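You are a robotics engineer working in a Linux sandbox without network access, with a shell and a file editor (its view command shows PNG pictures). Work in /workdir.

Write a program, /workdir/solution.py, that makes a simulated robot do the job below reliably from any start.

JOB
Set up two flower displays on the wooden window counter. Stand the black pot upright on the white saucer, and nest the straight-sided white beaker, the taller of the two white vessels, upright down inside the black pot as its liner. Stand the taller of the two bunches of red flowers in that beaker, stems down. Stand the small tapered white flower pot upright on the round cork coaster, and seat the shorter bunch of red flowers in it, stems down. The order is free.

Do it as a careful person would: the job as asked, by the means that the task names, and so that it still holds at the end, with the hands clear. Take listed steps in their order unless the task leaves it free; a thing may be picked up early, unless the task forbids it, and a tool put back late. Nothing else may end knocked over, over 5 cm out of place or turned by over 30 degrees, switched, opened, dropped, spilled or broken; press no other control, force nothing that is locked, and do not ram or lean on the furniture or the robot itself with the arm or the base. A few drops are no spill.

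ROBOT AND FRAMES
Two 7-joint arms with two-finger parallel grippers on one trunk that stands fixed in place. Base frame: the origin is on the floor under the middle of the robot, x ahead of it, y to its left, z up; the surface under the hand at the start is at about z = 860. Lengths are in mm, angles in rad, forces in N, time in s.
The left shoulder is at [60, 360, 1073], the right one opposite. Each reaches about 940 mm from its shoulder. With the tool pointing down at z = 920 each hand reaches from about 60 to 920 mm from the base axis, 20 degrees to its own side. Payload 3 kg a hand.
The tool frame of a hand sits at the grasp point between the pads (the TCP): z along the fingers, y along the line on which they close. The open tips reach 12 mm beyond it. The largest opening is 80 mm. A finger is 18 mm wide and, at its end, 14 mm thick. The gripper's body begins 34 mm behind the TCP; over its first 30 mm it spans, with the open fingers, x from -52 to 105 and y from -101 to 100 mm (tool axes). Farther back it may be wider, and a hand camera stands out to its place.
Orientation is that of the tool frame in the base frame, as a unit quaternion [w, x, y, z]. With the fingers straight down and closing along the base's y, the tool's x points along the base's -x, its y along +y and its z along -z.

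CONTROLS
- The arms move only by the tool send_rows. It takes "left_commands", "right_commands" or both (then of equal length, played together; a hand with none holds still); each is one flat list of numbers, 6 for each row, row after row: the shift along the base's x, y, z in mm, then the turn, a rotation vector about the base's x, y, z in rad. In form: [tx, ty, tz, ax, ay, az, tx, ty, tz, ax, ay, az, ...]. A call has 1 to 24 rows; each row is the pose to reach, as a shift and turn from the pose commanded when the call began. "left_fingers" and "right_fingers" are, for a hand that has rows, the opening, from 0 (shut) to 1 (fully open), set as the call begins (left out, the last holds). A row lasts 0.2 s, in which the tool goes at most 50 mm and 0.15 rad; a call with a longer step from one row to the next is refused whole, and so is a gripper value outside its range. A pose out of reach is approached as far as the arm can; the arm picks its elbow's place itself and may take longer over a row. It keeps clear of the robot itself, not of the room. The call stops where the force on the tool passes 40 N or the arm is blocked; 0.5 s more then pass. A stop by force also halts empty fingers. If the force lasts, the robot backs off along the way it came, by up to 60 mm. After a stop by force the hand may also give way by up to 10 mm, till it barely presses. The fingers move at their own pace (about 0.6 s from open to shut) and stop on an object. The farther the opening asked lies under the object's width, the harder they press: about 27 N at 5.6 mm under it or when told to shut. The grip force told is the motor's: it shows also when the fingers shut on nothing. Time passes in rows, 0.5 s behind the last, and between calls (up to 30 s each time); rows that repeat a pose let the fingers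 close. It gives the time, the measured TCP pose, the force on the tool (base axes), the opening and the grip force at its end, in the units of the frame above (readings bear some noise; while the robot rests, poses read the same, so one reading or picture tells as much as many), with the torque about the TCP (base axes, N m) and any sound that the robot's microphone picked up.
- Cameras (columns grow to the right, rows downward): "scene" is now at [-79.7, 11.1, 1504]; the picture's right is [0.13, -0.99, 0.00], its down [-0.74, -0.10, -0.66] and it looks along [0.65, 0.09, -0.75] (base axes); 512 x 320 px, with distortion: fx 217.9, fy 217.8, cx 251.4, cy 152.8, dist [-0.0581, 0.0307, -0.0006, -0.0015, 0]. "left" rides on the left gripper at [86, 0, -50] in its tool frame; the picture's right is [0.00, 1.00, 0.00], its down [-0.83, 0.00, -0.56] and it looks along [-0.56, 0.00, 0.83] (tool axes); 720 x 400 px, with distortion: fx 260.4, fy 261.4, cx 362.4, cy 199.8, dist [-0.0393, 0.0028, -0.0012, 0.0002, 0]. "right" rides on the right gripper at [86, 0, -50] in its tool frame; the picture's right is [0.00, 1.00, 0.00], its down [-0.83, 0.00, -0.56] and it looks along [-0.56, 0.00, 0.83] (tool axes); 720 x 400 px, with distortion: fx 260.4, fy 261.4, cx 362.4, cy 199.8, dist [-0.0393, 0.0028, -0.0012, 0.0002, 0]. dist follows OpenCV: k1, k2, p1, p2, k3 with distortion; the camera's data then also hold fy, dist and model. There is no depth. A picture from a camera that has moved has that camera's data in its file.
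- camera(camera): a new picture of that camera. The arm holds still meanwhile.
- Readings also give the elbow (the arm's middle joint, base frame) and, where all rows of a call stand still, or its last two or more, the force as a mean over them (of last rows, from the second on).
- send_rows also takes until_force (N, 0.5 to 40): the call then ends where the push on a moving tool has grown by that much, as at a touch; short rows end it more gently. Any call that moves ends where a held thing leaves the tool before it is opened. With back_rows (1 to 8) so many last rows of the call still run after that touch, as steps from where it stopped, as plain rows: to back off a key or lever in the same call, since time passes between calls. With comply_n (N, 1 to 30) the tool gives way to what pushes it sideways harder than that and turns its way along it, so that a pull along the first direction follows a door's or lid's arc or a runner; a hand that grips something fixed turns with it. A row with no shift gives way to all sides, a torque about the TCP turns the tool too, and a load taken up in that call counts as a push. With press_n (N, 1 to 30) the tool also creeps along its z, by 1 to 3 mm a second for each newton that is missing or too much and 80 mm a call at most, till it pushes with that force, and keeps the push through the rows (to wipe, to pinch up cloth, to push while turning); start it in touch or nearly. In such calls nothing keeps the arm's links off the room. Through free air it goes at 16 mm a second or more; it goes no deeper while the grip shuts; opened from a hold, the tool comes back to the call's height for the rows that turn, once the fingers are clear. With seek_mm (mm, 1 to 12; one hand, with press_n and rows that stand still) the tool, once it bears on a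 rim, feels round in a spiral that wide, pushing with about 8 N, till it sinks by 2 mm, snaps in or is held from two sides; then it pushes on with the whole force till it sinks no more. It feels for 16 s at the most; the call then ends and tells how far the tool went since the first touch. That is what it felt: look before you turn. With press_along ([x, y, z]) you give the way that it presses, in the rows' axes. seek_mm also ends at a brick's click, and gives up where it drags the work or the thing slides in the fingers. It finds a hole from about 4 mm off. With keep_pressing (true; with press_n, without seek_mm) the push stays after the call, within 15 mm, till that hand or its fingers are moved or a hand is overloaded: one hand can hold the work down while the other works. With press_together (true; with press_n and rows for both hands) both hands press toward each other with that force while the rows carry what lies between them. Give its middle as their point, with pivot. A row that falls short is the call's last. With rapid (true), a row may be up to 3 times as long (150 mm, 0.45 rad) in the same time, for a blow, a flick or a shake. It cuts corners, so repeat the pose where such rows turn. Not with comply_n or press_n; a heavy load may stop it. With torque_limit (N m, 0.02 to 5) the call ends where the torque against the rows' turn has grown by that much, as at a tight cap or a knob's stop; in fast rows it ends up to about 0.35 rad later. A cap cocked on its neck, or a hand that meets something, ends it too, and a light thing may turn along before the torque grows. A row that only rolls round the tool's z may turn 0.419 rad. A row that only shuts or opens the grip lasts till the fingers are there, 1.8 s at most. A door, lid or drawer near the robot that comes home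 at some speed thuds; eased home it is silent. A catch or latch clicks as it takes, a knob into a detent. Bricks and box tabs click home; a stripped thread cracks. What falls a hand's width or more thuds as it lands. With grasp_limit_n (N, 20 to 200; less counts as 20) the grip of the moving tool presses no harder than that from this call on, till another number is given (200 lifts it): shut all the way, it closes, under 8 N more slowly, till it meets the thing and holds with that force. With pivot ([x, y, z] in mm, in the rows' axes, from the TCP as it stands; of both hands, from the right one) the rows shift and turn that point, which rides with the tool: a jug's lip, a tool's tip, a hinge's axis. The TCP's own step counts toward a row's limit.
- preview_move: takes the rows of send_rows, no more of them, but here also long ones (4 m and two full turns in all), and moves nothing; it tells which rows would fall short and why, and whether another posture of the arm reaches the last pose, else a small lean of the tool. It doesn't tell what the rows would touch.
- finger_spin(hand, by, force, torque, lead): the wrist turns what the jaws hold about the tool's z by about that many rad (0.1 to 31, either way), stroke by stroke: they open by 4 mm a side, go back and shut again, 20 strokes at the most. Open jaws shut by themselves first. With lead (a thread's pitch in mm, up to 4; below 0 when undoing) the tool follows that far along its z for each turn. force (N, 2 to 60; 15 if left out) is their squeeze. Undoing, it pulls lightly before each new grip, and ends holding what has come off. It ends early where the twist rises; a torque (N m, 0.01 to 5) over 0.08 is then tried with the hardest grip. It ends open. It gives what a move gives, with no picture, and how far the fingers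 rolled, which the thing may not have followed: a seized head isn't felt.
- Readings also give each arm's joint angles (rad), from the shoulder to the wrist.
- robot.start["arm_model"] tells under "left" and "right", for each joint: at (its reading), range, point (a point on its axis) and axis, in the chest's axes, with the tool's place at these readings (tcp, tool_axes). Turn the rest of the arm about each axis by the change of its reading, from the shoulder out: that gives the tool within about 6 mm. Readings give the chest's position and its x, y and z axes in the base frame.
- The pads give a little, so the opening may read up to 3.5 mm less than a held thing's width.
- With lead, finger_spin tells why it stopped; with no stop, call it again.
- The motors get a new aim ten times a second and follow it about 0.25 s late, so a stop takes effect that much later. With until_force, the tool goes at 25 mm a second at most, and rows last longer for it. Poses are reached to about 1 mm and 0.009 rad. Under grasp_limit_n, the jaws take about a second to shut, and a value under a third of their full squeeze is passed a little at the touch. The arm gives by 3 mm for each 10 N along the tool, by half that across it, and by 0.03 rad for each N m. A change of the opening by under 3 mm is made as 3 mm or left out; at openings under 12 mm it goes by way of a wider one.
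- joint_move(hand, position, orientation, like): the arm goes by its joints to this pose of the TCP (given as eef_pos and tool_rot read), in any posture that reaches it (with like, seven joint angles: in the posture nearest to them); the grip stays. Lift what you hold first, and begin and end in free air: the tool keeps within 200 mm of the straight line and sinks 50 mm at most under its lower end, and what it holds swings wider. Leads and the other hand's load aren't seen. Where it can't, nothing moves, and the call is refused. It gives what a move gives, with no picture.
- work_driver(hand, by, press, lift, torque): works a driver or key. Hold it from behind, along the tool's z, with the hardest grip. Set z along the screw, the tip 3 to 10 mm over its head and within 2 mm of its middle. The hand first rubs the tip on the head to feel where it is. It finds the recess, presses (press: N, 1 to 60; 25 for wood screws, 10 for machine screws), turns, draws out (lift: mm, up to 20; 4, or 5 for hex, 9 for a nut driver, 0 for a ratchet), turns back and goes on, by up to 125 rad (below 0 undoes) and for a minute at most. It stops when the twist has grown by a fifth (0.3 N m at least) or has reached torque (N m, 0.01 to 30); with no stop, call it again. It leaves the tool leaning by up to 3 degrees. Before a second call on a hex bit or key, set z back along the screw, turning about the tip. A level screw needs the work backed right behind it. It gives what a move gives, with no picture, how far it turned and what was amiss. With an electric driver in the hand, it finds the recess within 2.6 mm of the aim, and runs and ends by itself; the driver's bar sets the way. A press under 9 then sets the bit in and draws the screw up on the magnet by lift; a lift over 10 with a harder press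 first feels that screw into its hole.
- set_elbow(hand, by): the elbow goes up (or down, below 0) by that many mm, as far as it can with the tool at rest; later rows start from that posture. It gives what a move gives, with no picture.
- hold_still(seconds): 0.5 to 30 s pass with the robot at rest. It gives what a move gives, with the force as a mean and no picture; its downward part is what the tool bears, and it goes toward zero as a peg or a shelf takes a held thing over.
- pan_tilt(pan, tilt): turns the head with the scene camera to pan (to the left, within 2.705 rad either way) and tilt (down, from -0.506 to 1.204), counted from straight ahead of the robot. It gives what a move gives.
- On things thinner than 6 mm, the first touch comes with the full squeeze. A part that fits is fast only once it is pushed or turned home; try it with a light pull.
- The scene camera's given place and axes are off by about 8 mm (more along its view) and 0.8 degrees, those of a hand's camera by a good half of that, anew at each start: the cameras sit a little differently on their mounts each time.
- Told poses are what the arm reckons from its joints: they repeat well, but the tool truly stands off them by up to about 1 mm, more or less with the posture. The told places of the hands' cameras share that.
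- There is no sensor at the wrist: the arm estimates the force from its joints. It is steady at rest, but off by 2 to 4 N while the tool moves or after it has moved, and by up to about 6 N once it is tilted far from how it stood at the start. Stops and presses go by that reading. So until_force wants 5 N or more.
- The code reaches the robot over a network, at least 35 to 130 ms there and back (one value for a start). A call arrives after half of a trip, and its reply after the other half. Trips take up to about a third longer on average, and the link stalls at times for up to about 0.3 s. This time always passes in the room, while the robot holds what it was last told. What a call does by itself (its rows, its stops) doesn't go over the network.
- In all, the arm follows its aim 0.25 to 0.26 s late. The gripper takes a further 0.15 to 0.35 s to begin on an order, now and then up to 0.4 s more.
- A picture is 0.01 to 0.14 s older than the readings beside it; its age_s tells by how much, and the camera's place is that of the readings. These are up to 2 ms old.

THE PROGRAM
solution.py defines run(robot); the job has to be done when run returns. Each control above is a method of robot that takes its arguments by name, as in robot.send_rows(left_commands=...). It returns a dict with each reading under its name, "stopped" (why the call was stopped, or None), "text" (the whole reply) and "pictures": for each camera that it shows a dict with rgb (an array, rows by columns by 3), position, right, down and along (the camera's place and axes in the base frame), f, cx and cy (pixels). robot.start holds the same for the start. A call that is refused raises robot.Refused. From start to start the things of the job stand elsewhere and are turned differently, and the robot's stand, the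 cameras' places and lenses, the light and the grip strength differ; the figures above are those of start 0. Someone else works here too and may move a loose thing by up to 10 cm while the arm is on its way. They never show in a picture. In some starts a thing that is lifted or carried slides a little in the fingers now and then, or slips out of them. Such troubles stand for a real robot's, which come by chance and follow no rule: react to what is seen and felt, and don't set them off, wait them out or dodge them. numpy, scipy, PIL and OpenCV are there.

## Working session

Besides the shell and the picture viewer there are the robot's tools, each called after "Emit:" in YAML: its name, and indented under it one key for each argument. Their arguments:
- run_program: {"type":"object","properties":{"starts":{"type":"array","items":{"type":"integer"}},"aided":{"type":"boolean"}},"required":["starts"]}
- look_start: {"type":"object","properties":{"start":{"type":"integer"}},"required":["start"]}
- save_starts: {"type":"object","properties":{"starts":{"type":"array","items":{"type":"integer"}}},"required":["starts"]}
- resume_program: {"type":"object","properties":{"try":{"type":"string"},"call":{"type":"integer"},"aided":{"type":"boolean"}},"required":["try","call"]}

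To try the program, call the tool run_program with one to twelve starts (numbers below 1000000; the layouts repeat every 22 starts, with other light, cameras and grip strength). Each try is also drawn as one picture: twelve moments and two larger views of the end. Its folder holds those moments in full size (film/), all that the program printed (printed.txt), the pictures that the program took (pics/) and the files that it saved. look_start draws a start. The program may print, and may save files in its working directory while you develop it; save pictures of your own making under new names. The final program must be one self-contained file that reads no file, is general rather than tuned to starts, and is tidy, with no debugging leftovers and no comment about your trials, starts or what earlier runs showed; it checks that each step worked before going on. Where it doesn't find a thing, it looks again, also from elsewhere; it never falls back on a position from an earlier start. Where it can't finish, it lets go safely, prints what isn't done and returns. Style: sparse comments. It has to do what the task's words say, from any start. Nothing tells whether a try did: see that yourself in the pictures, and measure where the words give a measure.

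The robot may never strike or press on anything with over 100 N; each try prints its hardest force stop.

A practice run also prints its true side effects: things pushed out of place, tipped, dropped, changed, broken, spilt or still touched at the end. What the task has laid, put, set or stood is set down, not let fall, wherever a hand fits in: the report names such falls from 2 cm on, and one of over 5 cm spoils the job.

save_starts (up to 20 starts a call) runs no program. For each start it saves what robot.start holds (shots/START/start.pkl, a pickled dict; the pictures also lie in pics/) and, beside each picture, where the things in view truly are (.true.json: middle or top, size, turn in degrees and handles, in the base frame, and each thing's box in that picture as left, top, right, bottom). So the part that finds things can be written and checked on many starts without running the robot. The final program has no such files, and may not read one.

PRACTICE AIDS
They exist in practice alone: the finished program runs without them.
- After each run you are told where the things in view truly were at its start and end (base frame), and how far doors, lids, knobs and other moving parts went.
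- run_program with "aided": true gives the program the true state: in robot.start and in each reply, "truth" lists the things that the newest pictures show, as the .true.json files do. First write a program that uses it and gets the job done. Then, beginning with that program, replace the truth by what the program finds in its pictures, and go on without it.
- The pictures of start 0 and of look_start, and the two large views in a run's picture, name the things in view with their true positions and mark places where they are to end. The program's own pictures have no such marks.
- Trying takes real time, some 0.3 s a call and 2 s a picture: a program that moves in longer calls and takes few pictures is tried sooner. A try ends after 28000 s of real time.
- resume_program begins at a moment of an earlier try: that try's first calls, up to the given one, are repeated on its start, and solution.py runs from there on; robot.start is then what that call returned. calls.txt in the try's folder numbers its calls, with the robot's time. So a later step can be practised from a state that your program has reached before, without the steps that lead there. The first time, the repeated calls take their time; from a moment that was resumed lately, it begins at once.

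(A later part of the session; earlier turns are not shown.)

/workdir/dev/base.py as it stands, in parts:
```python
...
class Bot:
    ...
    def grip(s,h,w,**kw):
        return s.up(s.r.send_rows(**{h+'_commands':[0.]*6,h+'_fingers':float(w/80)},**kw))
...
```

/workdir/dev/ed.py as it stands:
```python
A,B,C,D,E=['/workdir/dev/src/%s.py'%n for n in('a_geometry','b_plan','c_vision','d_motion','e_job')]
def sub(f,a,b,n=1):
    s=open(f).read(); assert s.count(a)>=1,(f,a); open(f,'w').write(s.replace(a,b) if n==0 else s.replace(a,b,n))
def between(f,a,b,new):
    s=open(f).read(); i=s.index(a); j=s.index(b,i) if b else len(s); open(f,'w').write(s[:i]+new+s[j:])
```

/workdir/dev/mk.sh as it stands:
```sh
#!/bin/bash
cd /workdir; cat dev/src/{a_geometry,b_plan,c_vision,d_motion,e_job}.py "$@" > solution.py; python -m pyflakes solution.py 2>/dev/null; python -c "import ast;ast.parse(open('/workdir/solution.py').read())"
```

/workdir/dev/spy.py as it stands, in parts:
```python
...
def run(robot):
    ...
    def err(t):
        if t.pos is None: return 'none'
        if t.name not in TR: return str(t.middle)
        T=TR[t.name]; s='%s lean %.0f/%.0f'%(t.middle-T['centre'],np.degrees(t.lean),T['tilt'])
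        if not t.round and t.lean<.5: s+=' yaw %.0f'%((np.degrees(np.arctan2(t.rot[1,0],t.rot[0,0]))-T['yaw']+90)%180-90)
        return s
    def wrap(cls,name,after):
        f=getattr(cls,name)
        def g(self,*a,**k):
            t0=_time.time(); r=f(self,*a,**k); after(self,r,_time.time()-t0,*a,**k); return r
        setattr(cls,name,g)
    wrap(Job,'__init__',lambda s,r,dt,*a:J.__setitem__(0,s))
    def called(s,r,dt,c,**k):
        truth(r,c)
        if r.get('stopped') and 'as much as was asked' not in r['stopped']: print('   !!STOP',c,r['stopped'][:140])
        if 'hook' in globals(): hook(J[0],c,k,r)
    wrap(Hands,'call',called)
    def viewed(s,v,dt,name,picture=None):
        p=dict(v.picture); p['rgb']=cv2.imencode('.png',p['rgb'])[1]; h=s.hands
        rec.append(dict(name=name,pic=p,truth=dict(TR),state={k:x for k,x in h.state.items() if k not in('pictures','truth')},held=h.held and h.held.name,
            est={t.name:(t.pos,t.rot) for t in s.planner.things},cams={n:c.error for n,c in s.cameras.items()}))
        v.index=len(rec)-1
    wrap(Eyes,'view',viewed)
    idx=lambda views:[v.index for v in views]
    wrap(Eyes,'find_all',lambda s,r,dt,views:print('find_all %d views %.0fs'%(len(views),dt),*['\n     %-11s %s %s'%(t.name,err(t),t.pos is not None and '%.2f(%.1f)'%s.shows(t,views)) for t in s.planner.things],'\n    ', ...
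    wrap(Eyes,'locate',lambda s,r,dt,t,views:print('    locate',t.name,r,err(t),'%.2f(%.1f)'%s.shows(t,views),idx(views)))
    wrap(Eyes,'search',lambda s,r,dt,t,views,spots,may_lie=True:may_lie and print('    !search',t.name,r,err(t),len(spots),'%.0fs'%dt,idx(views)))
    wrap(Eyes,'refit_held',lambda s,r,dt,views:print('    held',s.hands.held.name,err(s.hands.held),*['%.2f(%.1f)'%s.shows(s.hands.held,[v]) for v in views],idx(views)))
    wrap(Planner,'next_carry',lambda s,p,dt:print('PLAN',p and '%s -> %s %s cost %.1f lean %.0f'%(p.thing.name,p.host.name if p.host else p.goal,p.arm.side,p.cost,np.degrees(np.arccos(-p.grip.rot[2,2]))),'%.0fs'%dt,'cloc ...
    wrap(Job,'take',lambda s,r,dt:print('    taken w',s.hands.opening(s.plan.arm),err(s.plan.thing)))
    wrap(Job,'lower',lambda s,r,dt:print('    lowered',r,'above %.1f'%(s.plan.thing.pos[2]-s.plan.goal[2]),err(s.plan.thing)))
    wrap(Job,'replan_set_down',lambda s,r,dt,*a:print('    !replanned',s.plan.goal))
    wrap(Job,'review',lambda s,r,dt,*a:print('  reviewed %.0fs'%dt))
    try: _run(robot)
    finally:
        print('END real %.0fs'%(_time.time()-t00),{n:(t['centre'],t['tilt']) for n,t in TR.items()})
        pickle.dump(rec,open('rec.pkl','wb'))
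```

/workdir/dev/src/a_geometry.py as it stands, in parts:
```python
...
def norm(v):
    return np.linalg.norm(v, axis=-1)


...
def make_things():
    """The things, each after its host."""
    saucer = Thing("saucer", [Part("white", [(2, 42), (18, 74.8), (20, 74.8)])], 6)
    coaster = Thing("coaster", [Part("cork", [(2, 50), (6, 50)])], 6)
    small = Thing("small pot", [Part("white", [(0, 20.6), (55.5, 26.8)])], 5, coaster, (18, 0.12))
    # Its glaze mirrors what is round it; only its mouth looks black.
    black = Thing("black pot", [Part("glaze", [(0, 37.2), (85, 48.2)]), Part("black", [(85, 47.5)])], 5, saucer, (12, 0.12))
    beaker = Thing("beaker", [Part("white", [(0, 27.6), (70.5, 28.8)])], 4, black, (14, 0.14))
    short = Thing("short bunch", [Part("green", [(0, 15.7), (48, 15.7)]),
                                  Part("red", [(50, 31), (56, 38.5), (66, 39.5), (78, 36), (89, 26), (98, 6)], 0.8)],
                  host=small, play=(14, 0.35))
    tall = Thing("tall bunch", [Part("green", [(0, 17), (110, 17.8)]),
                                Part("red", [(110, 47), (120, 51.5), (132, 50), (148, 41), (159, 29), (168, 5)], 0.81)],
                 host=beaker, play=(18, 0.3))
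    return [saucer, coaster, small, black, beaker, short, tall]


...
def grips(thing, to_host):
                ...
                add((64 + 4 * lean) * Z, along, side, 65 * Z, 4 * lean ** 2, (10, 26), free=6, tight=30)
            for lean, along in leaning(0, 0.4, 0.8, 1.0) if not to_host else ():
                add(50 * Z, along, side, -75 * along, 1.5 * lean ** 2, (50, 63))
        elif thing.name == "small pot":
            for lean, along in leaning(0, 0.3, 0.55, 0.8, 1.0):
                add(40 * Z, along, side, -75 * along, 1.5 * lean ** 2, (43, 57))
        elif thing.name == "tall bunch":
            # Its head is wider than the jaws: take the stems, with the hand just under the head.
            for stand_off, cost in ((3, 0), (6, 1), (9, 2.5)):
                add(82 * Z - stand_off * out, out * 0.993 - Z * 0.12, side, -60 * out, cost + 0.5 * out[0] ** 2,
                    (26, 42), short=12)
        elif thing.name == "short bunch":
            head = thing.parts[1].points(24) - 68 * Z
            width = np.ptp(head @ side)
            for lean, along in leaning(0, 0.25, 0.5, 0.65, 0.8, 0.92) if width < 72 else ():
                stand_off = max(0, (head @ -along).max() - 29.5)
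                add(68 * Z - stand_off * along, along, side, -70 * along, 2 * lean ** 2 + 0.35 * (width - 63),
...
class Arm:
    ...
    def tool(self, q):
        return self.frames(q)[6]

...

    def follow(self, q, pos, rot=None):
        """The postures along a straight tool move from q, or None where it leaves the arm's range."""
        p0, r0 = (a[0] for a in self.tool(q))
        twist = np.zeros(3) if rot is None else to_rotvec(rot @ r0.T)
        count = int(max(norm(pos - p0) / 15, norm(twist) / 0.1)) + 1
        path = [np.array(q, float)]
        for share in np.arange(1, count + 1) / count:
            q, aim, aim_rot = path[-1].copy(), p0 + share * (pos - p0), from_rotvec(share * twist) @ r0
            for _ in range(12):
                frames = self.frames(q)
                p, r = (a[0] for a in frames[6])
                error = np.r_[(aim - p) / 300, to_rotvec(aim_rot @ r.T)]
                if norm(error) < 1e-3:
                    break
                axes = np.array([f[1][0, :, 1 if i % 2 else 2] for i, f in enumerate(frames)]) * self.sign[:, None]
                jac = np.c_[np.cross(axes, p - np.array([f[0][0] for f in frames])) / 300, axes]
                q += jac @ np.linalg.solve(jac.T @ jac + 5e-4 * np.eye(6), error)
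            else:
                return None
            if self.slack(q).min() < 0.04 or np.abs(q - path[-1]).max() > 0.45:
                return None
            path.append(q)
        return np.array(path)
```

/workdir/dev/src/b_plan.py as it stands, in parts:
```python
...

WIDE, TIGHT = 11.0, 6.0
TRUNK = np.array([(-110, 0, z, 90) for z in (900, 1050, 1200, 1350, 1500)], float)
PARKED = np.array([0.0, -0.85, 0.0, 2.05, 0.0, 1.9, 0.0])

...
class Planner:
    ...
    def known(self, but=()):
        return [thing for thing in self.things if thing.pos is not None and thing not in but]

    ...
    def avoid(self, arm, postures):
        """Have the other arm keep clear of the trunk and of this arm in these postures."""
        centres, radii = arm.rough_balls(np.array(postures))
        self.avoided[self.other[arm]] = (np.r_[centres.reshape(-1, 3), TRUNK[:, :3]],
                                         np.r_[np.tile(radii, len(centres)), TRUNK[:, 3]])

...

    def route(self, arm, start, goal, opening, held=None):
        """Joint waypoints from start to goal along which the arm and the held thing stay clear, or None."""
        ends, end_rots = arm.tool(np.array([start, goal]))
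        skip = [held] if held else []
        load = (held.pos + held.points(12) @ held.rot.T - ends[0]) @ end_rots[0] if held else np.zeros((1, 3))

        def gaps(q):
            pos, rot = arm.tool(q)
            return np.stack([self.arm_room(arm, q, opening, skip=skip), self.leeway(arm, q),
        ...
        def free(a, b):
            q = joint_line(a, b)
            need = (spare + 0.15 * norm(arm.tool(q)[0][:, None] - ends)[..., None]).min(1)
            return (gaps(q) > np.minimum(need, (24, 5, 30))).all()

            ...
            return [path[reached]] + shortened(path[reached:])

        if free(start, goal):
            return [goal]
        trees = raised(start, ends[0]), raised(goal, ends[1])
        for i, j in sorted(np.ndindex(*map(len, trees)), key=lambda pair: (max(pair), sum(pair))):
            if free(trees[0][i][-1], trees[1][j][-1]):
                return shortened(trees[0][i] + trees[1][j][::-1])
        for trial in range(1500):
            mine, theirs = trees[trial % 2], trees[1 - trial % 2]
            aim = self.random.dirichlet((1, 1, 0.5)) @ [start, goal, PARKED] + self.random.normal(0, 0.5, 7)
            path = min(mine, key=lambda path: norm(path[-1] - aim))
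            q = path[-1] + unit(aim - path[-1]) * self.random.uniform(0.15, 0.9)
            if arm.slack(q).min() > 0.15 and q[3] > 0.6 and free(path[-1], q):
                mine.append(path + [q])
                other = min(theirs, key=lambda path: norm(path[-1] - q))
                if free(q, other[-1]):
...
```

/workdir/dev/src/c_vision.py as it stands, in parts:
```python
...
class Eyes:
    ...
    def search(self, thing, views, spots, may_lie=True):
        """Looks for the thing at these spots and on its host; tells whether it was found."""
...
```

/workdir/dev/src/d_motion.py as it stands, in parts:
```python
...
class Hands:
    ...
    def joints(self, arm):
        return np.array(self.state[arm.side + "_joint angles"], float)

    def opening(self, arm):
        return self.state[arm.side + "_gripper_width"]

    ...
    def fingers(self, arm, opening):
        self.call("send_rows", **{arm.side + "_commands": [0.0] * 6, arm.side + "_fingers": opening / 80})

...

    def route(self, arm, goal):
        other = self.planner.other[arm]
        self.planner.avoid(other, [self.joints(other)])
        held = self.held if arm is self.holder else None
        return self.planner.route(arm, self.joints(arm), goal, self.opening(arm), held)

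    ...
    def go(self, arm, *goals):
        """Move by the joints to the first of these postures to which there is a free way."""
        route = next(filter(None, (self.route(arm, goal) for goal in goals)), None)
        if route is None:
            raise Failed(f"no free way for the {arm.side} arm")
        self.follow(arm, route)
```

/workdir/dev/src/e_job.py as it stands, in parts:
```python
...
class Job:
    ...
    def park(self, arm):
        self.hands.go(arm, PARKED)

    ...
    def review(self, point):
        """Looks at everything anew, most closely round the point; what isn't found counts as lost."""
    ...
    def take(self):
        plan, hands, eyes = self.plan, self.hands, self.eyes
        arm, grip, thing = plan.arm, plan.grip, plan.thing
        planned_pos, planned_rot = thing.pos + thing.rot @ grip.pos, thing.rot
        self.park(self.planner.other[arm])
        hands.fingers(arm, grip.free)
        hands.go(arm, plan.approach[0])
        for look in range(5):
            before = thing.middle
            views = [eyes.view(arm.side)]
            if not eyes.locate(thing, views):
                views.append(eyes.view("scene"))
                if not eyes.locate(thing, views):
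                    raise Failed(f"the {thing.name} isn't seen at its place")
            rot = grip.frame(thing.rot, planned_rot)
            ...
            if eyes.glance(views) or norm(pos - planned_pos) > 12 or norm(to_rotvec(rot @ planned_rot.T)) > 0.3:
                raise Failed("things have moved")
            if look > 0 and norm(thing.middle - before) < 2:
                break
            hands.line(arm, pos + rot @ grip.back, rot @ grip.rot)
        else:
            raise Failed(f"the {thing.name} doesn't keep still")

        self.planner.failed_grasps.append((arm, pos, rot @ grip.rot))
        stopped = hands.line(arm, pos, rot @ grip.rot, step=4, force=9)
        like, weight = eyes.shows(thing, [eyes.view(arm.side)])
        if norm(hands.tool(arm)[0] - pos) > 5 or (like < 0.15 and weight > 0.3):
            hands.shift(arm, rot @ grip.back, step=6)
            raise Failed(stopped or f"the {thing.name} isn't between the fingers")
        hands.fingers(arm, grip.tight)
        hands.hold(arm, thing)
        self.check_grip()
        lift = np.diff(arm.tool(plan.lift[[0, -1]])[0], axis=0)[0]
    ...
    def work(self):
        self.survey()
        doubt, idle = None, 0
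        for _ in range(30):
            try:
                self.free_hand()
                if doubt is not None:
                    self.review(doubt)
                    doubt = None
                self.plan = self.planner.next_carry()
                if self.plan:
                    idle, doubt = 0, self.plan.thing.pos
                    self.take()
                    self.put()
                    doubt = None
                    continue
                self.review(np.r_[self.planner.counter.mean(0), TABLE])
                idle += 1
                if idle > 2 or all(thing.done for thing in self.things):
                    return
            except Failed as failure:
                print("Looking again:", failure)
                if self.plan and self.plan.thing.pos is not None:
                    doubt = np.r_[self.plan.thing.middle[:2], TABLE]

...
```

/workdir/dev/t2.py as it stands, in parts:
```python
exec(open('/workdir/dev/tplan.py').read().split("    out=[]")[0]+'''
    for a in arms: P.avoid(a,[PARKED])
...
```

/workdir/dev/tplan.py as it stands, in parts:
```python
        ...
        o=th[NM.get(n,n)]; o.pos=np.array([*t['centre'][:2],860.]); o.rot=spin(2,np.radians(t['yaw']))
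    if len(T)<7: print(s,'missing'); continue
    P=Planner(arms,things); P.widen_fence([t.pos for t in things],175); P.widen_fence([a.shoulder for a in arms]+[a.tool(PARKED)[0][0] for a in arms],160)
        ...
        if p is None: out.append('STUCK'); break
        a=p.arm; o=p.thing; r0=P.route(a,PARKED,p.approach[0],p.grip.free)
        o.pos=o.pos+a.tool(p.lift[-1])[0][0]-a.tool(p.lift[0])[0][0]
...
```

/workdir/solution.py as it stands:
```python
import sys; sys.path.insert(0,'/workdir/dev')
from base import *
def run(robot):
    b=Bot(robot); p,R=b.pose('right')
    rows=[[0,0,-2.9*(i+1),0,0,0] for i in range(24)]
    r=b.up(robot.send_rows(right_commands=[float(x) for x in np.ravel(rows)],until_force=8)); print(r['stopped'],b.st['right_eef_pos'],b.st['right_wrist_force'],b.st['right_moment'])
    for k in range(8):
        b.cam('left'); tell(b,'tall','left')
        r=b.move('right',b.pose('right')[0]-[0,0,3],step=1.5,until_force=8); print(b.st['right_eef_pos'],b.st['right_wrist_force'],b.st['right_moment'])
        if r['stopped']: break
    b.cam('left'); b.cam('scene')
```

View /workdir/dev/m.png

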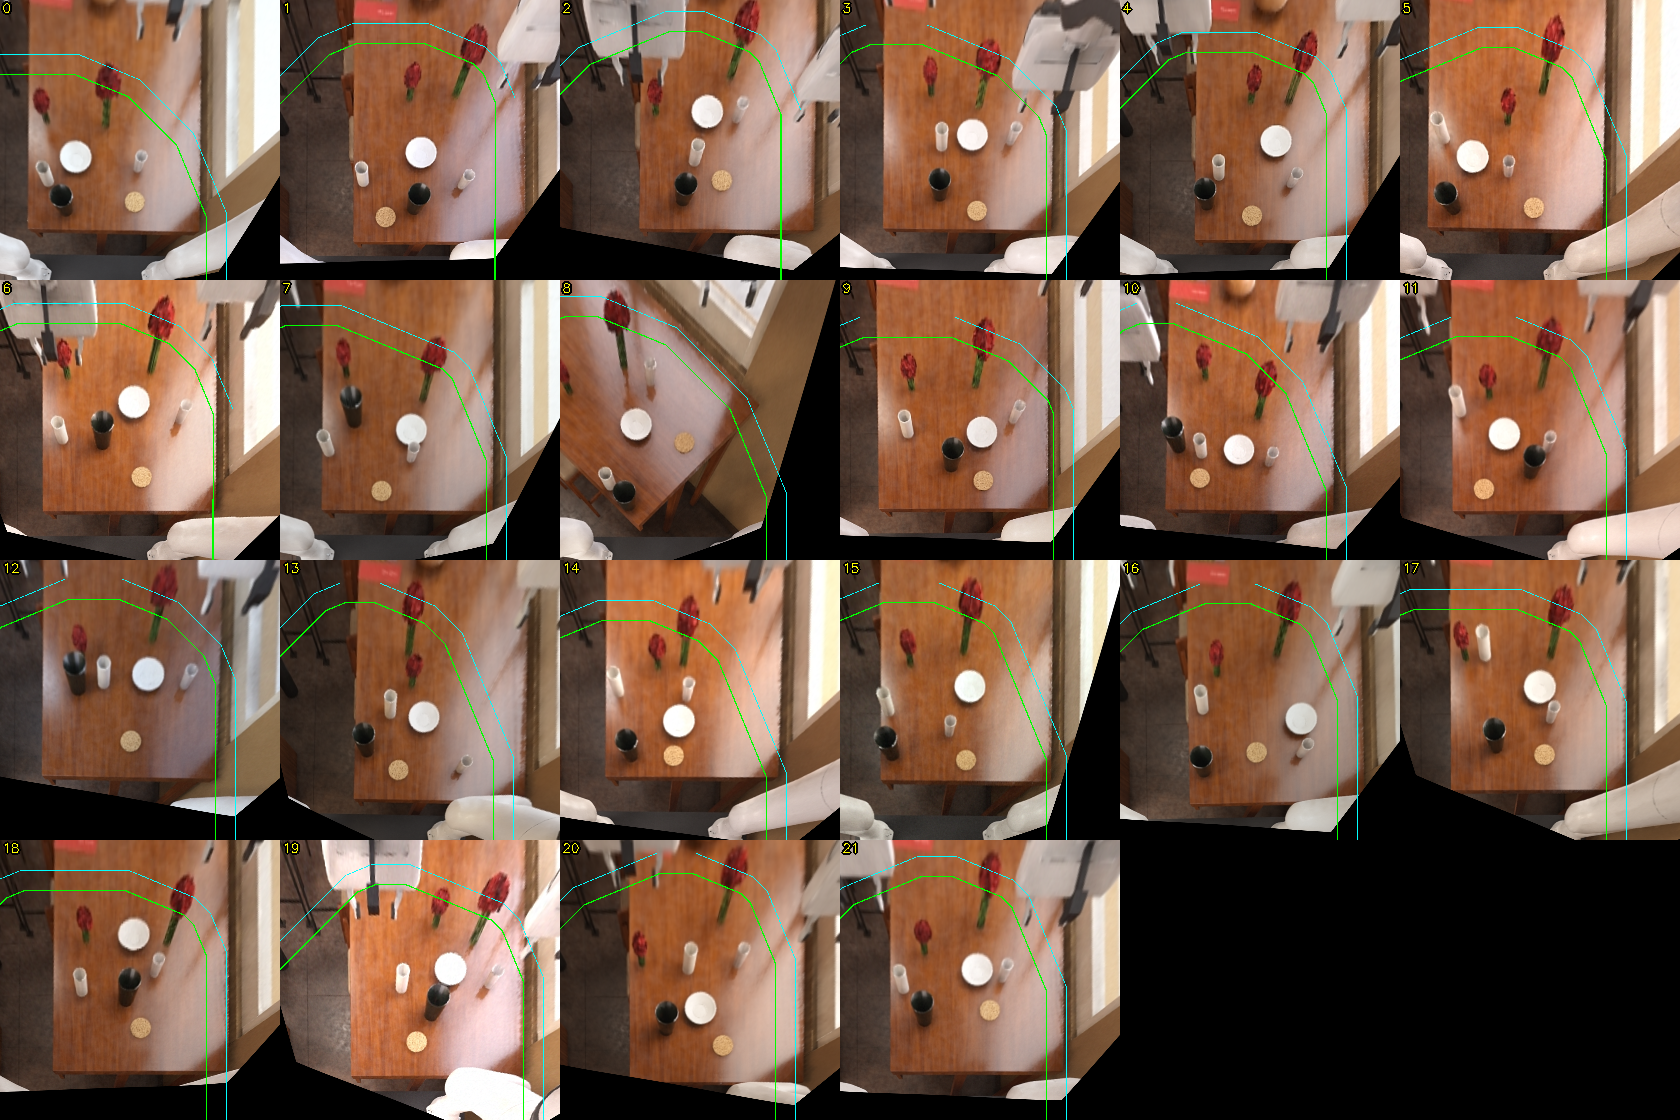

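```bash
cd /workdir && python - <<'EOF'
import sys; sys.path.insert(0,'dev')
from ed import *
sub(A,'((3, 0), (6, 1), (9, 2.5))','((6, 0), (9, 1.5), (12, 3.5))')
sub(A,'[(2, 42), (18, 74.8), (20, 74.8)]','[(2, 41), (18.5, 75), (20, 75)]')
sub(A,'[(2, 50), (6, 50)]','[(3, 50), (5.5, 50)]')
sub(A,'[(0, 20.6), (55.5, 26.8)]','[(0, 20.7), (55.3, 27)]')
sub(A,'[(0, 37.2), (85, 48.2)]','[(0, 37.1), (85, 47.6)]')
sub(A,'[(0, 27.6), (70.5, 28.8)]','[(0.5, 27.8), (70.5, 29)]')
sub(A,'[(0, 15.7), (48, 15.7)]','[(0, 14.8), (48, 15.5)]')
sub(A,'[(0, 17), (110, 17.8)]','[(1.3, 16.7), (110, 18)]')
sub(A,'[(50, 31), (56, 38.5), (66, 39.5), (78, 36), (89, 26), (98, 6)]','[(50.5, 31), (56, 37.6), (67, 39.3), (78, 36), (89, 26.5), (97, 5)]')
sub(A,'(148, 41), (159, 29), (168, 5)]','(148, 41.6), (158, 31), (168, 5)]')
sub(B,'''WIDE, TIGHT = 11.0, 6.0
''','''WIDE, TIGHT = 11.0, 6.0
ROUTE_GAPS = (24, 5, 30), (12, -25, 16)  # of the arm from things and from its bounds, and of the load from things
''')
sub(B,'def route(self, arm, start, goal, opening, held=None):','def route(self, arm, start, goal, opening, held, wanted_gaps):')
sub(B,'np.minimum(need, (24, 5, 30))','np.minimum(need, wanted_gaps)')
sub(B,'range(1500)','range(1000)')
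between(D,'    def route(self, arm, goal):','    def follow','')
between(D,'        route = next(filter(None, (self.route','        if route is None:','''        planner, held = self.planner, self.held if arm is self.holder else None
        planner.avoid(planner.other[arm], [self.joints(planner.other[arm])])
        routes = (planner.route(arm, self.joints(arm), goal, self.opening(arm), held, gaps)
                  for gaps in ROUTE_GAPS for goal in goals)
        route = next(filter(None, routes), None)
''')
sub(E,'''        self.planner.failed_grasps.append((arm, pos, rot @ grip.rot))
''','')
sub(E,'''        self.park(self.planner.other[arm])
        hands.fingers(arm, grip.free)
''','''        self.planner.failed_grasps.append((arm, planned_pos, planned_rot @ grip.rot))
        self.park(self.planner.other[arm])
        hands.fingers(arm, grip.free)
''')
sub(E,'''                self.review(np.r_[self.planner.counter.mean(0), TABLE])
''','''                undone = [thing.pos[:2] for thing in self.planner.known() if not thing.done]
                self.review(np.r_[undone[idle % len(undone)] if undone else self.planner.counter.mean(0), TABLE])
''')
sub('dev/tplan.py','if len(T)<7','def RT(*a): return next(filter(None,(P.route(*(a+(None,))[:5],g) for g in ROUTE_GAPS)),None)\n    if len(T)<7')
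sub('dev/tplan.py','=P.route(a,','=RT(a,',0)
sub('dev/spy.py',"    wrap(Hands,'call',called)\n","""    wrap(Hands,'call',called)
    wrap(Hands,'line',lambda s,r,dt,arm,pos,*a,**k:r and print('      stop',r[:60],'left',pos-s.tool(arm)[0],'F',s.state[arm.side+'_wrist_force']) if norm(pos-s.tool(arm)[0])>12 or (r and 'asked' not in r) else 0)
    wrap(Planner,'route',lambda s,r,dt,*a:(r is None or dt>2.5) and print('      !route',a[0].side,r and len(r),a[-1],'%.0fs'%dt))
""")
sub('dev/spy.py',"""    def viewed(s,v,dt""","""    def inhand():
        h=J[0].hands; p,r=h.tool(h.holder); return 'inhand %s'%((np.array(TR[h.held.name]['centre'])-p)@r) if h.held.name in TR else ''
    def viewed(s,v,dt""")
sub('dev/spy.py',"for v in views],idx(views)))\n    wrap(Planner,'next","for v in views],idx(views),inhand()))\n    wrap(Planner,'next")
sub('dev/spy.py',"err(s.plan.thing)))\n    wrap(Job,'lower'","err(s.plan.thing),inhand()))\n    wrap(Job,'lower'")
EOF
export OMP_NUM_THREADS=1; (python dev/tplan.py 2 8 20 21 18 3 > dev/o1.txt 2>&1 &  python dev/tplan.py 11 12 13 14 15 16 17 19 > dev/o2.txt 2>&1; wait); cat dev/o1.txt dev/o2.txt | cut -c1-220; dev/mk.sh dev/spy.py
```

```text
2 small r c0.4 l0 r111 1s/5 | black r c0.4 l8 r131 0s/4 | beake r c0.2 l0 r131 0s/3 | short l c0.3 l14 r121 0s/2 | tall  r c4.0 l83 r223 3s/1
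8 small l c1.7 l32 r111 0s/5 | black r c0.3 l8 r121 0s/4 | beake r c0.3 l0 r121 0s/3 | short l c0.2 l0 r111 0s/2 | tall  l c2.2 l83 r222 0s/1
20 small r c1.6 l17 r111 4s/5 | black r c0.1 l8 r121 0s/4 | beake r c0.2 l0 r121 0s/3 | short l c0.2 l0 r121 0s/2 | tall  r c2.1 l83 r222 0s/1
21 small r c0.2 l0 r111 5s/34 | short l c1.1 l29 r121 4s/25 | tall * r c2.5 l83 r222 2s/13 | black r c0.1 l8 r121 1s/3 | beake r c0.4 l14 r121 0s/2 | tall  l c1.0 l83 r221 0s/1
18 small r c0.3 l0 r121 13s/17 | black r c0.7 l8 r111 10s/13 | short l c3.1 l37 r121 9s/10 | beake* r c0.2 l0 r111 7s/8 | beake r c2.1 l26 r131 1s/2 | tall  r c1.6 l83 r332 1s/1
3 small r c1.2 l0 r111 7s/31 | short l c3.0 l46 r131 3s/25 | tall * r c5.4 l83 r213 2s/13 | black r c0.1 l8 r131 1s/3 | beake r c0.1 l0 r131 0s/2 | tall  l c1.1 l83 r222 0s/1
11 small r c0.4 l0 r131 1s/5 | black r c0.2 l8 r111 1s/4 | beake l c0.1 l0 r121 0s/3 | short l c1.5 l14 r121 0s/2 | tall  r c1.4 l83 r222 0s/1
12 small r c0.3 l0 r111 3s/31 | short l c1.1 l14 r131 2s/25 | tall * r c1.7 l83 r222 1s/13 | black r c0.4 l19 r131 0s/3 | beake r c0.2 l0 r131 0s/2 | tall  r c1.2 l83 r232 0s/1
13 small r c0.8 l17 r111 1s/5 | black r c0.1 l8 r131 1s/4 | beake r c0.1 l0 r131 0s/3 | short r c1.0 l14 r111 0s/2 | tall  r c1.5 l83 r212 0s/1
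14 small r c0.3 l0 r111 0s/5 | black l c0.3 l8 r111 0s/4 | beake l c0.1 l0 r121 0s/3 | short l c1.9 l37 r131 0s/2 | tall  r c1.4 l83 r221 0s/1
15 small r c0.3 l0 r111 7s/31 | short l c1.5 l29 r121 5s/25 | tall * r c2.0 l83 r212 3s/13 | black r c0.2 l8 r131 1s/3 | beake r c0.9 l14 r131 1s/2 | tall  l c1.0 l83 r131 0s/1
16 small r c0.3 l17 r111 1s/5 | black r c0.2 l8 r121 1s/4 | beake r c0.3 l0 r121 0s/3 | short l c0.8 l29 r111 0s/2 | tall  r c1.0 l83 r222 0s/1
17 small r c0.4 l0 r111 3s/27 | short l c3.5 l29 r131 2s/23 | tall * r c1.1 l83 r222 2s/16 | black r c0.1 l8 r131 0s/3 | beake l c2.6 l34 r131 0s/2 | tall  r c0.8 l83 r222 0s/1
19 small r c0.8 l0 r121 2s/5 | black r c0.1 l8 r111 1s/4 | beake r c0.0 l0 r131 0s/3 | short r c3.8 l46 r121 0s/2 | tall  r c1.1 l83 r222 1s/1
```

Emit:
run_program:
  starts: [2,7,8,9,10,12,15,17,18,19,20,21]
  aided: true

```text
start 2: the program ran to its end; ended at 281 s after 195 calls; force stops 0; side effects: none; picture: runs/019_start2/film.png
truly, at the start (base frame, mm): flower pot middle [400.0, -119.0, 903.0], turned 0.0 degrees; saucer middle [798.0, -228.0, 870.0], turned 62.0 degrees; beaker middle [583.0, -173.0, 895.0], turned 136.0 degrees; flowers yellow pot top [400.0, -119.0, 865.0], turned 0.0 degrees; bunch of flowers middle [995.0, -345.0, 945.0], turned -150.0 degrees; shelf cup top [583.0, -173.0, 864.0], turned 136.0 degrees; flower pot middle [794.0, -378.0, 888.0], turned 107.0 degrees; coaster middle [486.0, -307.0, 863.0], turned 2.0 degrees; bunch of flowers middle [810.0, 18.0, 910.0], turned 1.0 degrees; flowers red pot top [794.0, -378.0, 865.0], turned 107.0 degrees
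truly, at the end (base frame, mm): flower pot middle [800.0, -229.0, 909.0], turned -54.0 degrees; saucer middle [798.0, -228.0, 870.0], turned 62.0 degrees; beaker middle [800.0, -230.0, 906.0], turned 119.0 degrees; bunch of flowers middle [799.0, -236.0, 960.0], turned -99.0 degrees; flower pot middle [487.0, -306.0, 894.0], turned 120.0 degrees; coaster middle [486.0, -307.0, 863.0], turned 2.0 degrees; bunch of flowers middle [487.0, -306.0, 920.0], turned -46.0 degrees; flowers red pot top [487.0, -306.0, 871.0], turned 120.0 degrees

start 7: the program ran to its end; ended at 350 s after 229 calls; force stops 0; side effects: none; picture: runs/019_start7/film.png
truly, at the start (base frame, mm): flower pot middle [703.0, 132.0, 903.0], turned -138.0 degrees; saucer middle [636.0, -151.0, 870.0], turned 87.0 degrees; beaker middle [545.0, 259.0, 895.0], turned -34.0 degrees; bunch of flowers middle [809.0, -211.0, 945.0], turned 111.0 degrees; shelf cup top [545.0, 259.0, 864.0], turned -34.0 degrees; flower pot middle [514.0, -154.0, 888.0], turned 75.0 degrees; coaster middle [344.0, -7.0, 863.0], turned -14.0 degrees; bunch of flowers middle [926.0, 171.0, 910.0], turned -23.0 degrees; flowers red pot top [514.0, -154.0, 865.0], turned 75.0 degrees
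truly, at the end (base frame, mm): flower pot middle [638.0, -153.0, 909.0], turned -154.0 degrees; saucer middle [636.0, -151.0, 870.0], turned 87.0 degrees; beaker middle [640.0, -152.0, 906.0], turned -63.0 degrees; bunch of flowers middle [632.0, -158.0, 962.0], turned 168.0 degrees; flower pot middle [344.0, -7.0, 894.0], turned 105.0 degrees; coaster middle [344.0, -7.0, 863.0], turned -14.0 degrees; bunch of flowers middle [345.0, -7.0, 920.0], turned -54.0 degrees; flowers red pot top [344.0, -7.0, 871.0], turned 105.0 degrees

start 8: the program ran to its end; ended at 295 s after 196 calls; force stops 0; side effects: none; picture: runs/019_start8/film.png
truly, at the start (base frame, mm): flower pot middle [291.0, 153.0, 903.0], turned 124.0 degrees; saucer middle [662.0, 110.0, 870.0], turned 58.0 degrees; beaker middle [382.0, 240.0, 895.0], turned -37.0 degrees; bunch of flowers middle [971.0, 173.0, 945.0], turned 116.0 degrees; shelf cup top [382.0, 240.0, 864.0], turned -37.0 degrees; flower pot middle [899.0, 41.0, 888.0], turned 48.0 degrees; coaster middle [591.0, -126.0, 863.0], turned -30.0 degrees; bunch of flowers middle [840.0, 439.0, 910.0], turned -150.0 degrees; flowers red pot top [899.0, 41.0, 865.0], turned 48.0 degrees
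truly, at the end (base frame, mm): flower pot middle [664.0, 109.0, 909.0], turned 81.0 degrees; saucer middle [662.0, 110.0, 870.0], turned 58.0 degrees; beaker middle [664.0, 108.0, 906.0], turned -69.0 degrees; flowers yellow pot top [664.0, 109.0, 871.0], turned 81.0 degrees; bunch of flowers middle [667.0, 114.0, 960.0], turned 40.0 degrees; shelf cup top [664.0, 108.0, 875.0], turned -69.0 degrees; flower pot middle [591.0, -125.0, 894.0], turned 24.0 degrees; coaster middle [591.0, -126.0, 863.0], turned -30.0 degrees; bunch of flowers middle [590.0, -126.0, 920.0], turned 161.0 degrees; flowers red pot top [591.0, -125.0, 871.0], turned 24.0 degrees

start 9: the program ran to its end; ended at 292 s after 202 calls; force stops 0; side effects: none; picture: runs/019_start9/film.png
truly, at the start (base frame, mm): flower pot middle [472.0, -73.0, 903.0], turned -176.0 degrees; saucer middle [615.0, -224.0, 870.0], turned 4.0 degrees; beaker middle [629.0, 143.0, 895.0], turned -97.0 degrees; flowers yellow pot top [472.0, -73.0, 865.0], turned -176.0 degrees; bunch of flowers middle [867.0, -198.0, 945.0], turned -157.0 degrees; shelf cup top [629.0, 143.0, 864.0], turned -97.0 degrees; flower pot middle [700.0, -390.0, 888.0], turned -90.0 degrees; coaster middle [388.0, -235.0, 863.0], turned -114.0 degrees; bunch of flowers middle [850.0, 122.0, 910.0], turned -44.0 degrees; flowers red pot top [700.0, -390.0, 865.0], turned -90.0 degrees
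truly, at the end (base frame, mm): flower pot middle [616.0, -224.0, 909.0], turned 148.0 degrees; saucer middle [615.0, -224.0, 870.0], turned 4.0 degrees; beaker middle [617.0, -225.0, 906.0], turned -128.0 degrees; flowers yellow pot top [616.0, -224.0, 871.0], turned 148.0 degrees; bunch of flowers middle [617.0, -224.0, 960.0], turned 156.0 degrees; flower pot middle [387.0, -235.0, 894.0], turned -58.0 degrees; coaster middle [388.0, -235.0, 863.0], turned -114.0 degrees; bunch of flowers middle [388.0, -234.0, 920.0], turned -86.0 degrees; flowers red pot top [387.0, -235.0, 871.0], turned -58.0 degrees

start 10: the program ran to its end; ended at 293 s after 201 calls; force stops 0; side effects: none; picture: runs/019_start10/film.png
truly, at the start (base frame, mm): flower pot middle [579.0, 231.0, 903.0], turned -52.0 degrees; saucer middle [546.0, -79.0, 870.0], turned -40.0 degrees; beaker middle [542.0, 111.0, 895.0], turned 17.0 degrees; flowers yellow pot top [579.0, 231.0, 865.0], turned -52.0 degrees; bunch of flowers middle [738.0, -178.0, 945.0], turned -21.0 degrees; shelf cup top [542.0, 111.0, 864.0], turned 17.0 degrees; flower pot middle [499.0, -236.0, 888.0], turned -75.0 degrees; coaster middle [410.0, 118.0, 863.0], turned 40.0 degrees; bunch of flowers middle [937.0, 96.0, 910.0], turned 130.0 degrees; flowers red pot top [499.0, -236.0, 865.0], turned -75.0 degrees
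truly, at the end (base frame, mm): flower pot middle [548.0, -79.0, 909.0], turned -66.0 degrees; saucer middle [546.0, -79.0, 870.0], turned -40.0 degrees; beaker middle [548.0, -79.0, 906.0], turned 3.0 degrees; bunch of flowers middle [545.0, -88.0, 962.0], turned -70.0 degrees; flower pot middle [411.0, 118.0, 894.0], turned -29.0 degrees; coaster middle [410.0, 118.0, 863.0], turned 40.0 degrees; bunch of flowers middle [413.0, 119.0, 920.0], turned 1.0 degrees; flowers red pot top [411.0, 118.0, 871.0], turned -29.0 degrees

start 12: the program ran to its end; ended at 331 s after 224 calls; force stops 0; side effects: none; picture: runs/019_start12/film.png
truly, at the start (base frame, mm): flower pot middle [726.0, 120.0, 903.0], turned -112.0 degrees; saucer middle [773.0, -215.0, 870.0], turned -165.0 degrees; beaker middle [751.0, -5.0, 895.0], turned -45.0 degrees; flowers yellow pot top [726.0, 120.0, 865.0], turned -112.0 degrees; bunch of flowers middle [957.0, -235.0, 945.0], turned 109.0 degrees; shelf cup top [751.0, -5.0, 864.0], turned -45.0 degrees; flower pot middle [750.0, -399.0, 888.0], turned -90.0 degrees; coaster middle [471.0, -142.0, 863.0], turned 54.0 degrees; bunch of flowers middle [855.0, 103.0, 910.0], turned -159.0 degrees; flowers red pot top [750.0, -399.0, 865.0], turned -90.0 degrees
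truly, at the end (base frame, mm): flower pot middle [775.0, -215.0, 909.0], turned -144.0 degrees; saucer middle [773.0, -215.0, 870.0], turned -165.0 degrees; beaker middle [776.0, -217.0, 906.0], turned -45.0 degrees; bunch of flowers middle [773.0, -215.0, 960.0], turned 39.0 degrees; flower pot middle [471.0, -142.0, 894.0], turned -60.0 degrees; coaster middle [471.0, -142.0, 863.0], turned 54.0 degrees; bunch of flowers middle [471.0, -143.0, 920.0], turned -165.0 degrees; flowers red pot top [471.0, -142.0, 871.0], turned -60.0 degrees

start 15: the program ran to its end; ended at 414 s after 290 calls; force stops 0; side effects: none; picture: runs/019_start15/film.png
truly, at the start (base frame, mm): flower pot middle [433.0, 237.0, 903.0], turned 61.0 degrees; saucer middle [747.0, -148.0, 870.0], turned -130.0 degrees; beaker middle [643.0, 253.0, 895.0], turned -180.0 degrees; flowers yellow pot top [433.0, 237.0, 865.0], turned 61.0 degrees; bunch of flowers middle [938.0, -119.0, 945.0], turned 50.0 degrees; shelf cup top [643.0, 253.0, 864.0], turned -180.0 degrees; flower pot middle [540.0, -49.0, 888.0], turned -53.0 degrees; coaster middle [400.0, -134.0, 863.0], turned 43.0 degrees; bunch of flowers middle [873.0, 145.0, 910.0], turned -128.0 degrees; flowers red pot top [540.0, -49.0, 865.0], turned -53.0 degrees
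truly, at the end (base frame, mm): flower pot middle [749.0, -149.0, 909.0], turned 15.0 degrees; saucer middle [747.0, -148.0, 870.0], turned -130.0 degrees; beaker middle [750.0, -148.0, 906.0], turned 153.0 degrees; bunch of flowers middle [754.0, -146.0, 960.0], turned 176.0 degrees; flower pot middle [400.0, -134.0, 894.0], turned -54.0 degrees; coaster middle [400.0, -134.0, 863.0], turned 43.0 degrees; bunch of flowers middle [399.0, -134.0, 920.0], turned 144.0 degrees; flowers red pot top [400.0, -134.0, 871.0], turned -54.0 degrees

start 17: the program ran to its end; ended at 409 s after 273 calls; force stops 0; side effects: none; picture: runs/019_start17/film.png
truly, at the start (base frame, mm): flower pot middle [468.0, 21.0, 903.0], turned 10.0 degrees; saucer middle [729.0, -191.0, 870.0], turned -87.0 degrees; beaker middle [906.0, 72.0, 895.0], turned 103.0 degrees; bunch of flowers middle [898.0, -247.0, 945.0], turned 127.0 degrees; shelf cup top [906.0, 72.0, 864.0], turned 103.0 degrees; flower pot middle [597.0, -247.0, 888.0], turned -4.0 degrees; coaster middle [419.0, -217.0, 863.0], turned 74.0 degrees; bunch of flowers middle [891.0, 166.0, 910.0], turned 14.0 degrees; flowers red pot top [597.0, -247.0, 865.0], turned -4.0 degrees
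truly, at the end (base frame, mm): flower pot middle [731.0, -190.0, 909.0], turned -12.0 degrees; saucer middle [729.0, -191.0, 870.0], turned -87.0 degrees; beaker middle [730.0, -191.0, 906.0], turned 118.0 degrees; bunch of flowers middle [730.0, -187.0, 960.0], turned -163.0 degrees; flower pot middle [418.0, -218.0, 894.0], turned 11.0 degrees; coaster middle [419.0, -217.0, 863.0], turned 74.0 degrees; bunch of flowers middle [419.0, -219.0, 920.0], turned -38.0 degrees; flowers red pot top [418.0, -218.0, 871.0], turned 11.0 degrees

start 18: the program ran to its end; ended at 1327 s after 836 calls; force stops 0; side effects: none; picture: runs/019_start18/film.png
truly, at the start (base frame, mm): flower pot middle [607.0, -118.0, 903.0], turned -102.0 degrees; saucer middle [901.0, -151.0, 870.0], turned -158.0 degrees; beaker middle [647.0, 101.0, 895.0], turned -141.0 degrees; flowers yellow pot top [607.0, -118.0, 865.0], turned -102.0 degrees; bunch of flowers middle [880.0, -317.0, 945.0], turned -168.0 degrees; shelf cup top [647.0, 101.0, 864.0], turned -141.0 degrees; flower pot middle [735.0, -257.0, 888.0], turned -57.0 degrees; coaster middle [460.0, -189.0, 863.0], turned 15.0 degrees; bunch of flowers middle [900.0, 80.0, 910.0], turned -131.0 degrees; flowers red pot top [735.0, -257.0, 865.0], turned -57.0 degrees
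truly, at the end (base frame, mm): flower pot middle [903.0, -153.0, 909.0], turned -147.0 degrees; saucer middle [901.0, -151.0, 870.0], turned -158.0 degrees; beaker middle [905.0, -152.0, 906.0], turned -52.0 degrees; bunch of flowers middle [912.0, -146.0, 962.0], turned -151.0 degrees; flower pot middle [461.0, -189.0, 894.0], turned -42.0 degrees; coaster middle [460.0, -189.0, 863.0], turned 15.0 degrees; bunch of flowers middle [460.0, -188.0, 920.0], turned 135.0 degrees; flowers red pot top [461.0, -189.0, 871.0], turned -42.0 degrees

start 19: the program ran to its end; ended at 379 s after 257 calls; force stops 0; side effects: none; picture: runs/019_start19/film.png
truly, at the start (base frame, mm): flower pot middle [506.0, -257.0, 903.0], turned 63.0 degrees; saucer middle [699.0, -341.0, 870.0], turned 107.0 degrees; beaker middle [630.0, -107.0, 895.0], turned 47.0 degrees; bunch of flowers middle [850.0, -461.0, 945.0], turned -90.0 degrees; shelf cup top [630.0, -107.0, 864.0], turned 47.0 degrees; flower pot middle [650.0, -540.0, 888.0], turned -90.0 degrees; coaster middle [364.0, -181.0, 863.0], turned -8.0 degrees; bunch of flowers middle [929.0, -274.0, 910.0], turned 104.0 degrees; flowers red pot top [650.0, -540.0, 865.0], turned -90.0 degrees
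truly, at the end (base frame, mm): flower pot middle [702.0, -342.0, 909.0], turned 66.0 degrees; saucer middle [699.0, -343.0, 870.0], turned 104.0 degrees; beaker middle [702.0, -343.0, 906.0], turned 22.0 degrees; flowers yellow pot top [702.0, -342.0, 871.0], turned 66.0 degrees; bunch of flowers middle [705.0, -338.0, 962.0], turned -50.0 degrees; flower pot middle [364.0, -183.0, 894.0], turned 51.0 degrees; coaster middle [364.0, -181.0, 863.0], turned -8.0 degrees; bunch of flowers middle [363.0, -184.0, 920.0], turned 105.0 degrees; flowers red pot top [364.0, -183.0, 871.0], turned 51.0 degrees

start 20: the program ran to its end; ended at 297 s after 195 calls; force stops 0; side effects: none; picture: runs/019_start20/film.png
truly, at the start (base frame, mm): flower pot middle [465.0, -36.0, 903.0], turned -159.0 degrees; saucer middle [546.0, -200.0, 870.0], turned -90.0 degrees; beaker middle [754.0, -144.0, 895.0], turned 178.0 degrees; flowers yellow pot top [465.0, -36.0, 865.0], turned -159.0 degrees; bunch of flowers middle [987.0, -302.0, 945.0], turned 114.0 degrees; shelf cup top [754.0, -144.0, 864.0], turned 178.0 degrees; flower pot middle [781.0, -387.0, 888.0], turned -176.0 degrees; coaster middle [378.0, -314.0, 863.0], turned 103.0 degrees; bunch of flowers middle [775.0, 81.0, 910.0], turned 17.0 degrees; flowers red pot top [781.0, -387.0, 865.0], turned -176.0 degrees
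truly, at the end (base frame, mm): flower pot middle [548.0, -200.0, 909.0], turned 169.0 degrees; saucer middle [546.0, -200.0, 870.0], turned -90.0 degrees; beaker middle [547.0, -201.0, 906.0], turned 172.0 degrees; bunch of flowers middle [548.0, -204.0, 960.0], turned -148.0 degrees; flower pot middle [379.0, -314.0, 894.0], turned 169.0 degrees; coaster middle [378.0, -314.0, 863.0], turned 103.0 degrees; bunch of flowers middle [380.0, -315.0, 920.0], turned -30.0 degrees; flowers red pot top [379.0, -314.0, 871.0], turned 169.0 degrees

start 21: the program ran to its end; ended at 283 s after 197 calls; force stops 0; side effects: none; picture: runs/019_start21/film.png
truly, at the start (base frame, mm): flower pot middle [511.0, 73.0, 903.0], turned -150.0 degrees; saucer middle [733.0, -184.0, 870.0], turned 78.0 degrees; beaker middle [662.0, 178.0, 895.0], turned -36.0 degrees; flowers yellow pot top [511.0, 73.0, 865.0], turned -150.0 degrees; bunch of flowers middle [970.0, -205.0, 945.0], turned -161.0 degrees; shelf cup top [662.0, 178.0, 864.0], turned -36.0 degrees; flower pot middle [714.0, -313.0, 888.0], turned -89.0 degrees; coaster middle [550.0, -250.0, 863.0], turned 177.0 degrees; bunch of flowers middle [838.0, 72.0, 910.0], turned -92.0 degrees; flowers red pot top [714.0, -313.0, 865.0], turned -89.0 degrees
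truly, at the end (base frame, mm): flower pot middle [733.0, -184.0, 909.0], turned 167.0 degrees; saucer middle [733.0, -184.0, 870.0], turned 78.0 degrees; beaker middle [734.0, -185.0, 906.0], turned -70.0 degrees; flowers yellow pot top [733.0, -184.0, 871.0], turned 167.0 degrees; bunch of flowers middle [739.0, -179.0, 962.0], turned -140.0 degrees; flower pot middle [550.0, -251.0, 894.0], turned -73.0 degrees; coaster middle [550.0, -250.0, 863.0], turned 177.0 degrees; bunch of flowers middle [550.0, -250.0, 920.0], turned -139.0 degrees; flowers red pot top [550.0, -251.0, 871.0], turned -73.0 degrees
```

```bash
cd /workdir; cat > dev/sum.sh <<'EOF'
#!/bin/bash
# anomalies only
for d in /workdir/runs/$1*; do echo "=== $(basename $d) $(grep -c '^PLAN' $d/log.txt) plans $(grep -o 'END real [0-9]*s' $d/log.txt)"; grep -E "!!|!replan|!route|Looking|Giving|While|Not done|Setting|Error|  stop|lowered False|False \[|False none|search.*False" $d/log.txt | grep -v "MOVED tall.*962.0\] tilt" | cut -c1-${2:-150} | head -${3:-12}; done
EOF
chmod +x dev/sum.sh; dev/sum.sh 019
```

```text
=== 019_start10 6 plans END real 592s
      stop stopped in row 13 (left hand): the force on the tool changed left [ -0.9  -0.5 -13.8] F [-1.4, -1.2, -3.5]
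=== 019_start12 7 plans END real 677s
      stop stopped in row 13 (right hand): the force on the tool change left [  0.4   0.2 -13.4] F [-3.5, 0.5, 0.3]
=== 019_start15 8 plans END real 779s
      stop stopped in row 14 (left hand): the force on the tool changed left [  0.3  -0.8 -40.8] F [-1.6, 0.0, 0.6]
    lowered False above 97.6 [ 0.1 -0.3 -0.4] lean 1/2 yaw 9
      stop stopped in row 14 (left hand): the force on the tool changed left [ -0.4   0.5 -40.1] F [-1.2, -1.1, 1.5]
    lowered False above 98.2 [-1.   0.2 -0.8] lean 0/2 yaw 8
      stop stopped in row 15 (left hand): the force on the tool changed left [ -0.2  -0.2 -39. ] F [-0.2, -1.2, 0.6]
    lowered False above 96.9 [-0.8 -0.3 -1.1] lean 0/2 yaw 8
    !replanned [554.   67.1 860. ]
      stop stopped in row 15 (left hand): the force on the tool changed left [ -0.1   0.3 -12.6] F [-1.6, -1.6, 0.7]
=== 019_start17 9 plans END real 801s
Looking again: the black pot isn't in the hand
   !!MOVED black pot [470.0, -3.0, 921.0] [464.0, 20.0, 903.0] tilt 0 send_rows 204.4
   !!MOVED black pot [464.0, 20.0, 903.0] [500.0, 50.0, 903.0] tilt 0 joint_move 229.5
Looking again: things have moved
    !replanned [ 730.6 -189.3  871. ]
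      stop stopped in row 14 (right hand): the force on the tool change left [  0.1   0.2 -12.6] F [1.4, 1.5, 2.1]
=== 019_start18 26 plans END real 2840s
      stop it fell short left [10.8  3.7  2.1] F [-0.2, -0.8, 0.7]
Looking again: it fell short
    !replanned [653.9 -21.9 860. ]
      stop it fell short left [5.8 3.3 1.6] F [-0.3, 3.5, 0.0]
Looking again: it fell short
    !replanned [653.9 -21.9 860. ]
      stop it fell short left [8.5 1.9 2.6] F [2.2, 1.3, 0.5]
Looking again: it fell short
    !replanned [653.9 -21.9 860. ]
      stop it fell short left [9.  2.1 2.5] F [1.5, 2.6, -0.7]
Looking again: it fell short
    !replanned [653.9 -21.9 860. ]
=== 019_start19 9 plans END real 780s
   !!MOVED small pot [650.0, -540.0, 888.0] [703.0, -549.0, 888.0] tilt 0 send_rows 72.0
Looking again: the small pot isn't in the hand
   !!STOP joint_move stopped (right hand): the held thing left the tool; the commanded pose is now the measured one
Looking again: stopped (right hand): the held thing left the tool; the commanded pose is now the measured one
      stop it fell short left [ 16.2 -20.4 -25. ] F [0.0, 0.7, -2.1]
Looking again: it fell short
      stop stopped in row 13 (right hand): the force on the tool change left [ -0.   -0.2 -13.1] F [-0.6, 1.9, 2.2]
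=== 019_start2 6 plans END real 533s
      stop stopped in row 13 (right hand): the force on the tool change left [ -0.1  -0.3 -13.9] F [0.5, 0.8, 6.8]
=== 019_start20 6 plans END real 565s
=== 019_start21 6 plans END real 562s
    !search coaster False [-1.6  0.3 -0.3] lean 0/0 2025 0s [51, 52]
    !search coaster False [-1.6  0.3 -0.3] lean 0/0 2025 0s [53, 54]
=== 019_start7 7 plans END real 647s
      stop stopped in row 14 (left hand): the force on the tool changed left [  0.1  -0.  -12.8] F [-0.5, 0.8, -3.4]
=== 019_start8 6 plans END real 582s
      stop stopped in row 12 (left hand): the force on the tool changed left [  0.1  -0.4 -12.9] F [-0.9, -0.9, 3.8]
=== 019_start9 6 plans END real 567s
      stop stopped in row 13 (right hand): the force on the tool change left [ -0.8  -0.4 -13.6] F [-1.9, 2.4, 2.9]
```

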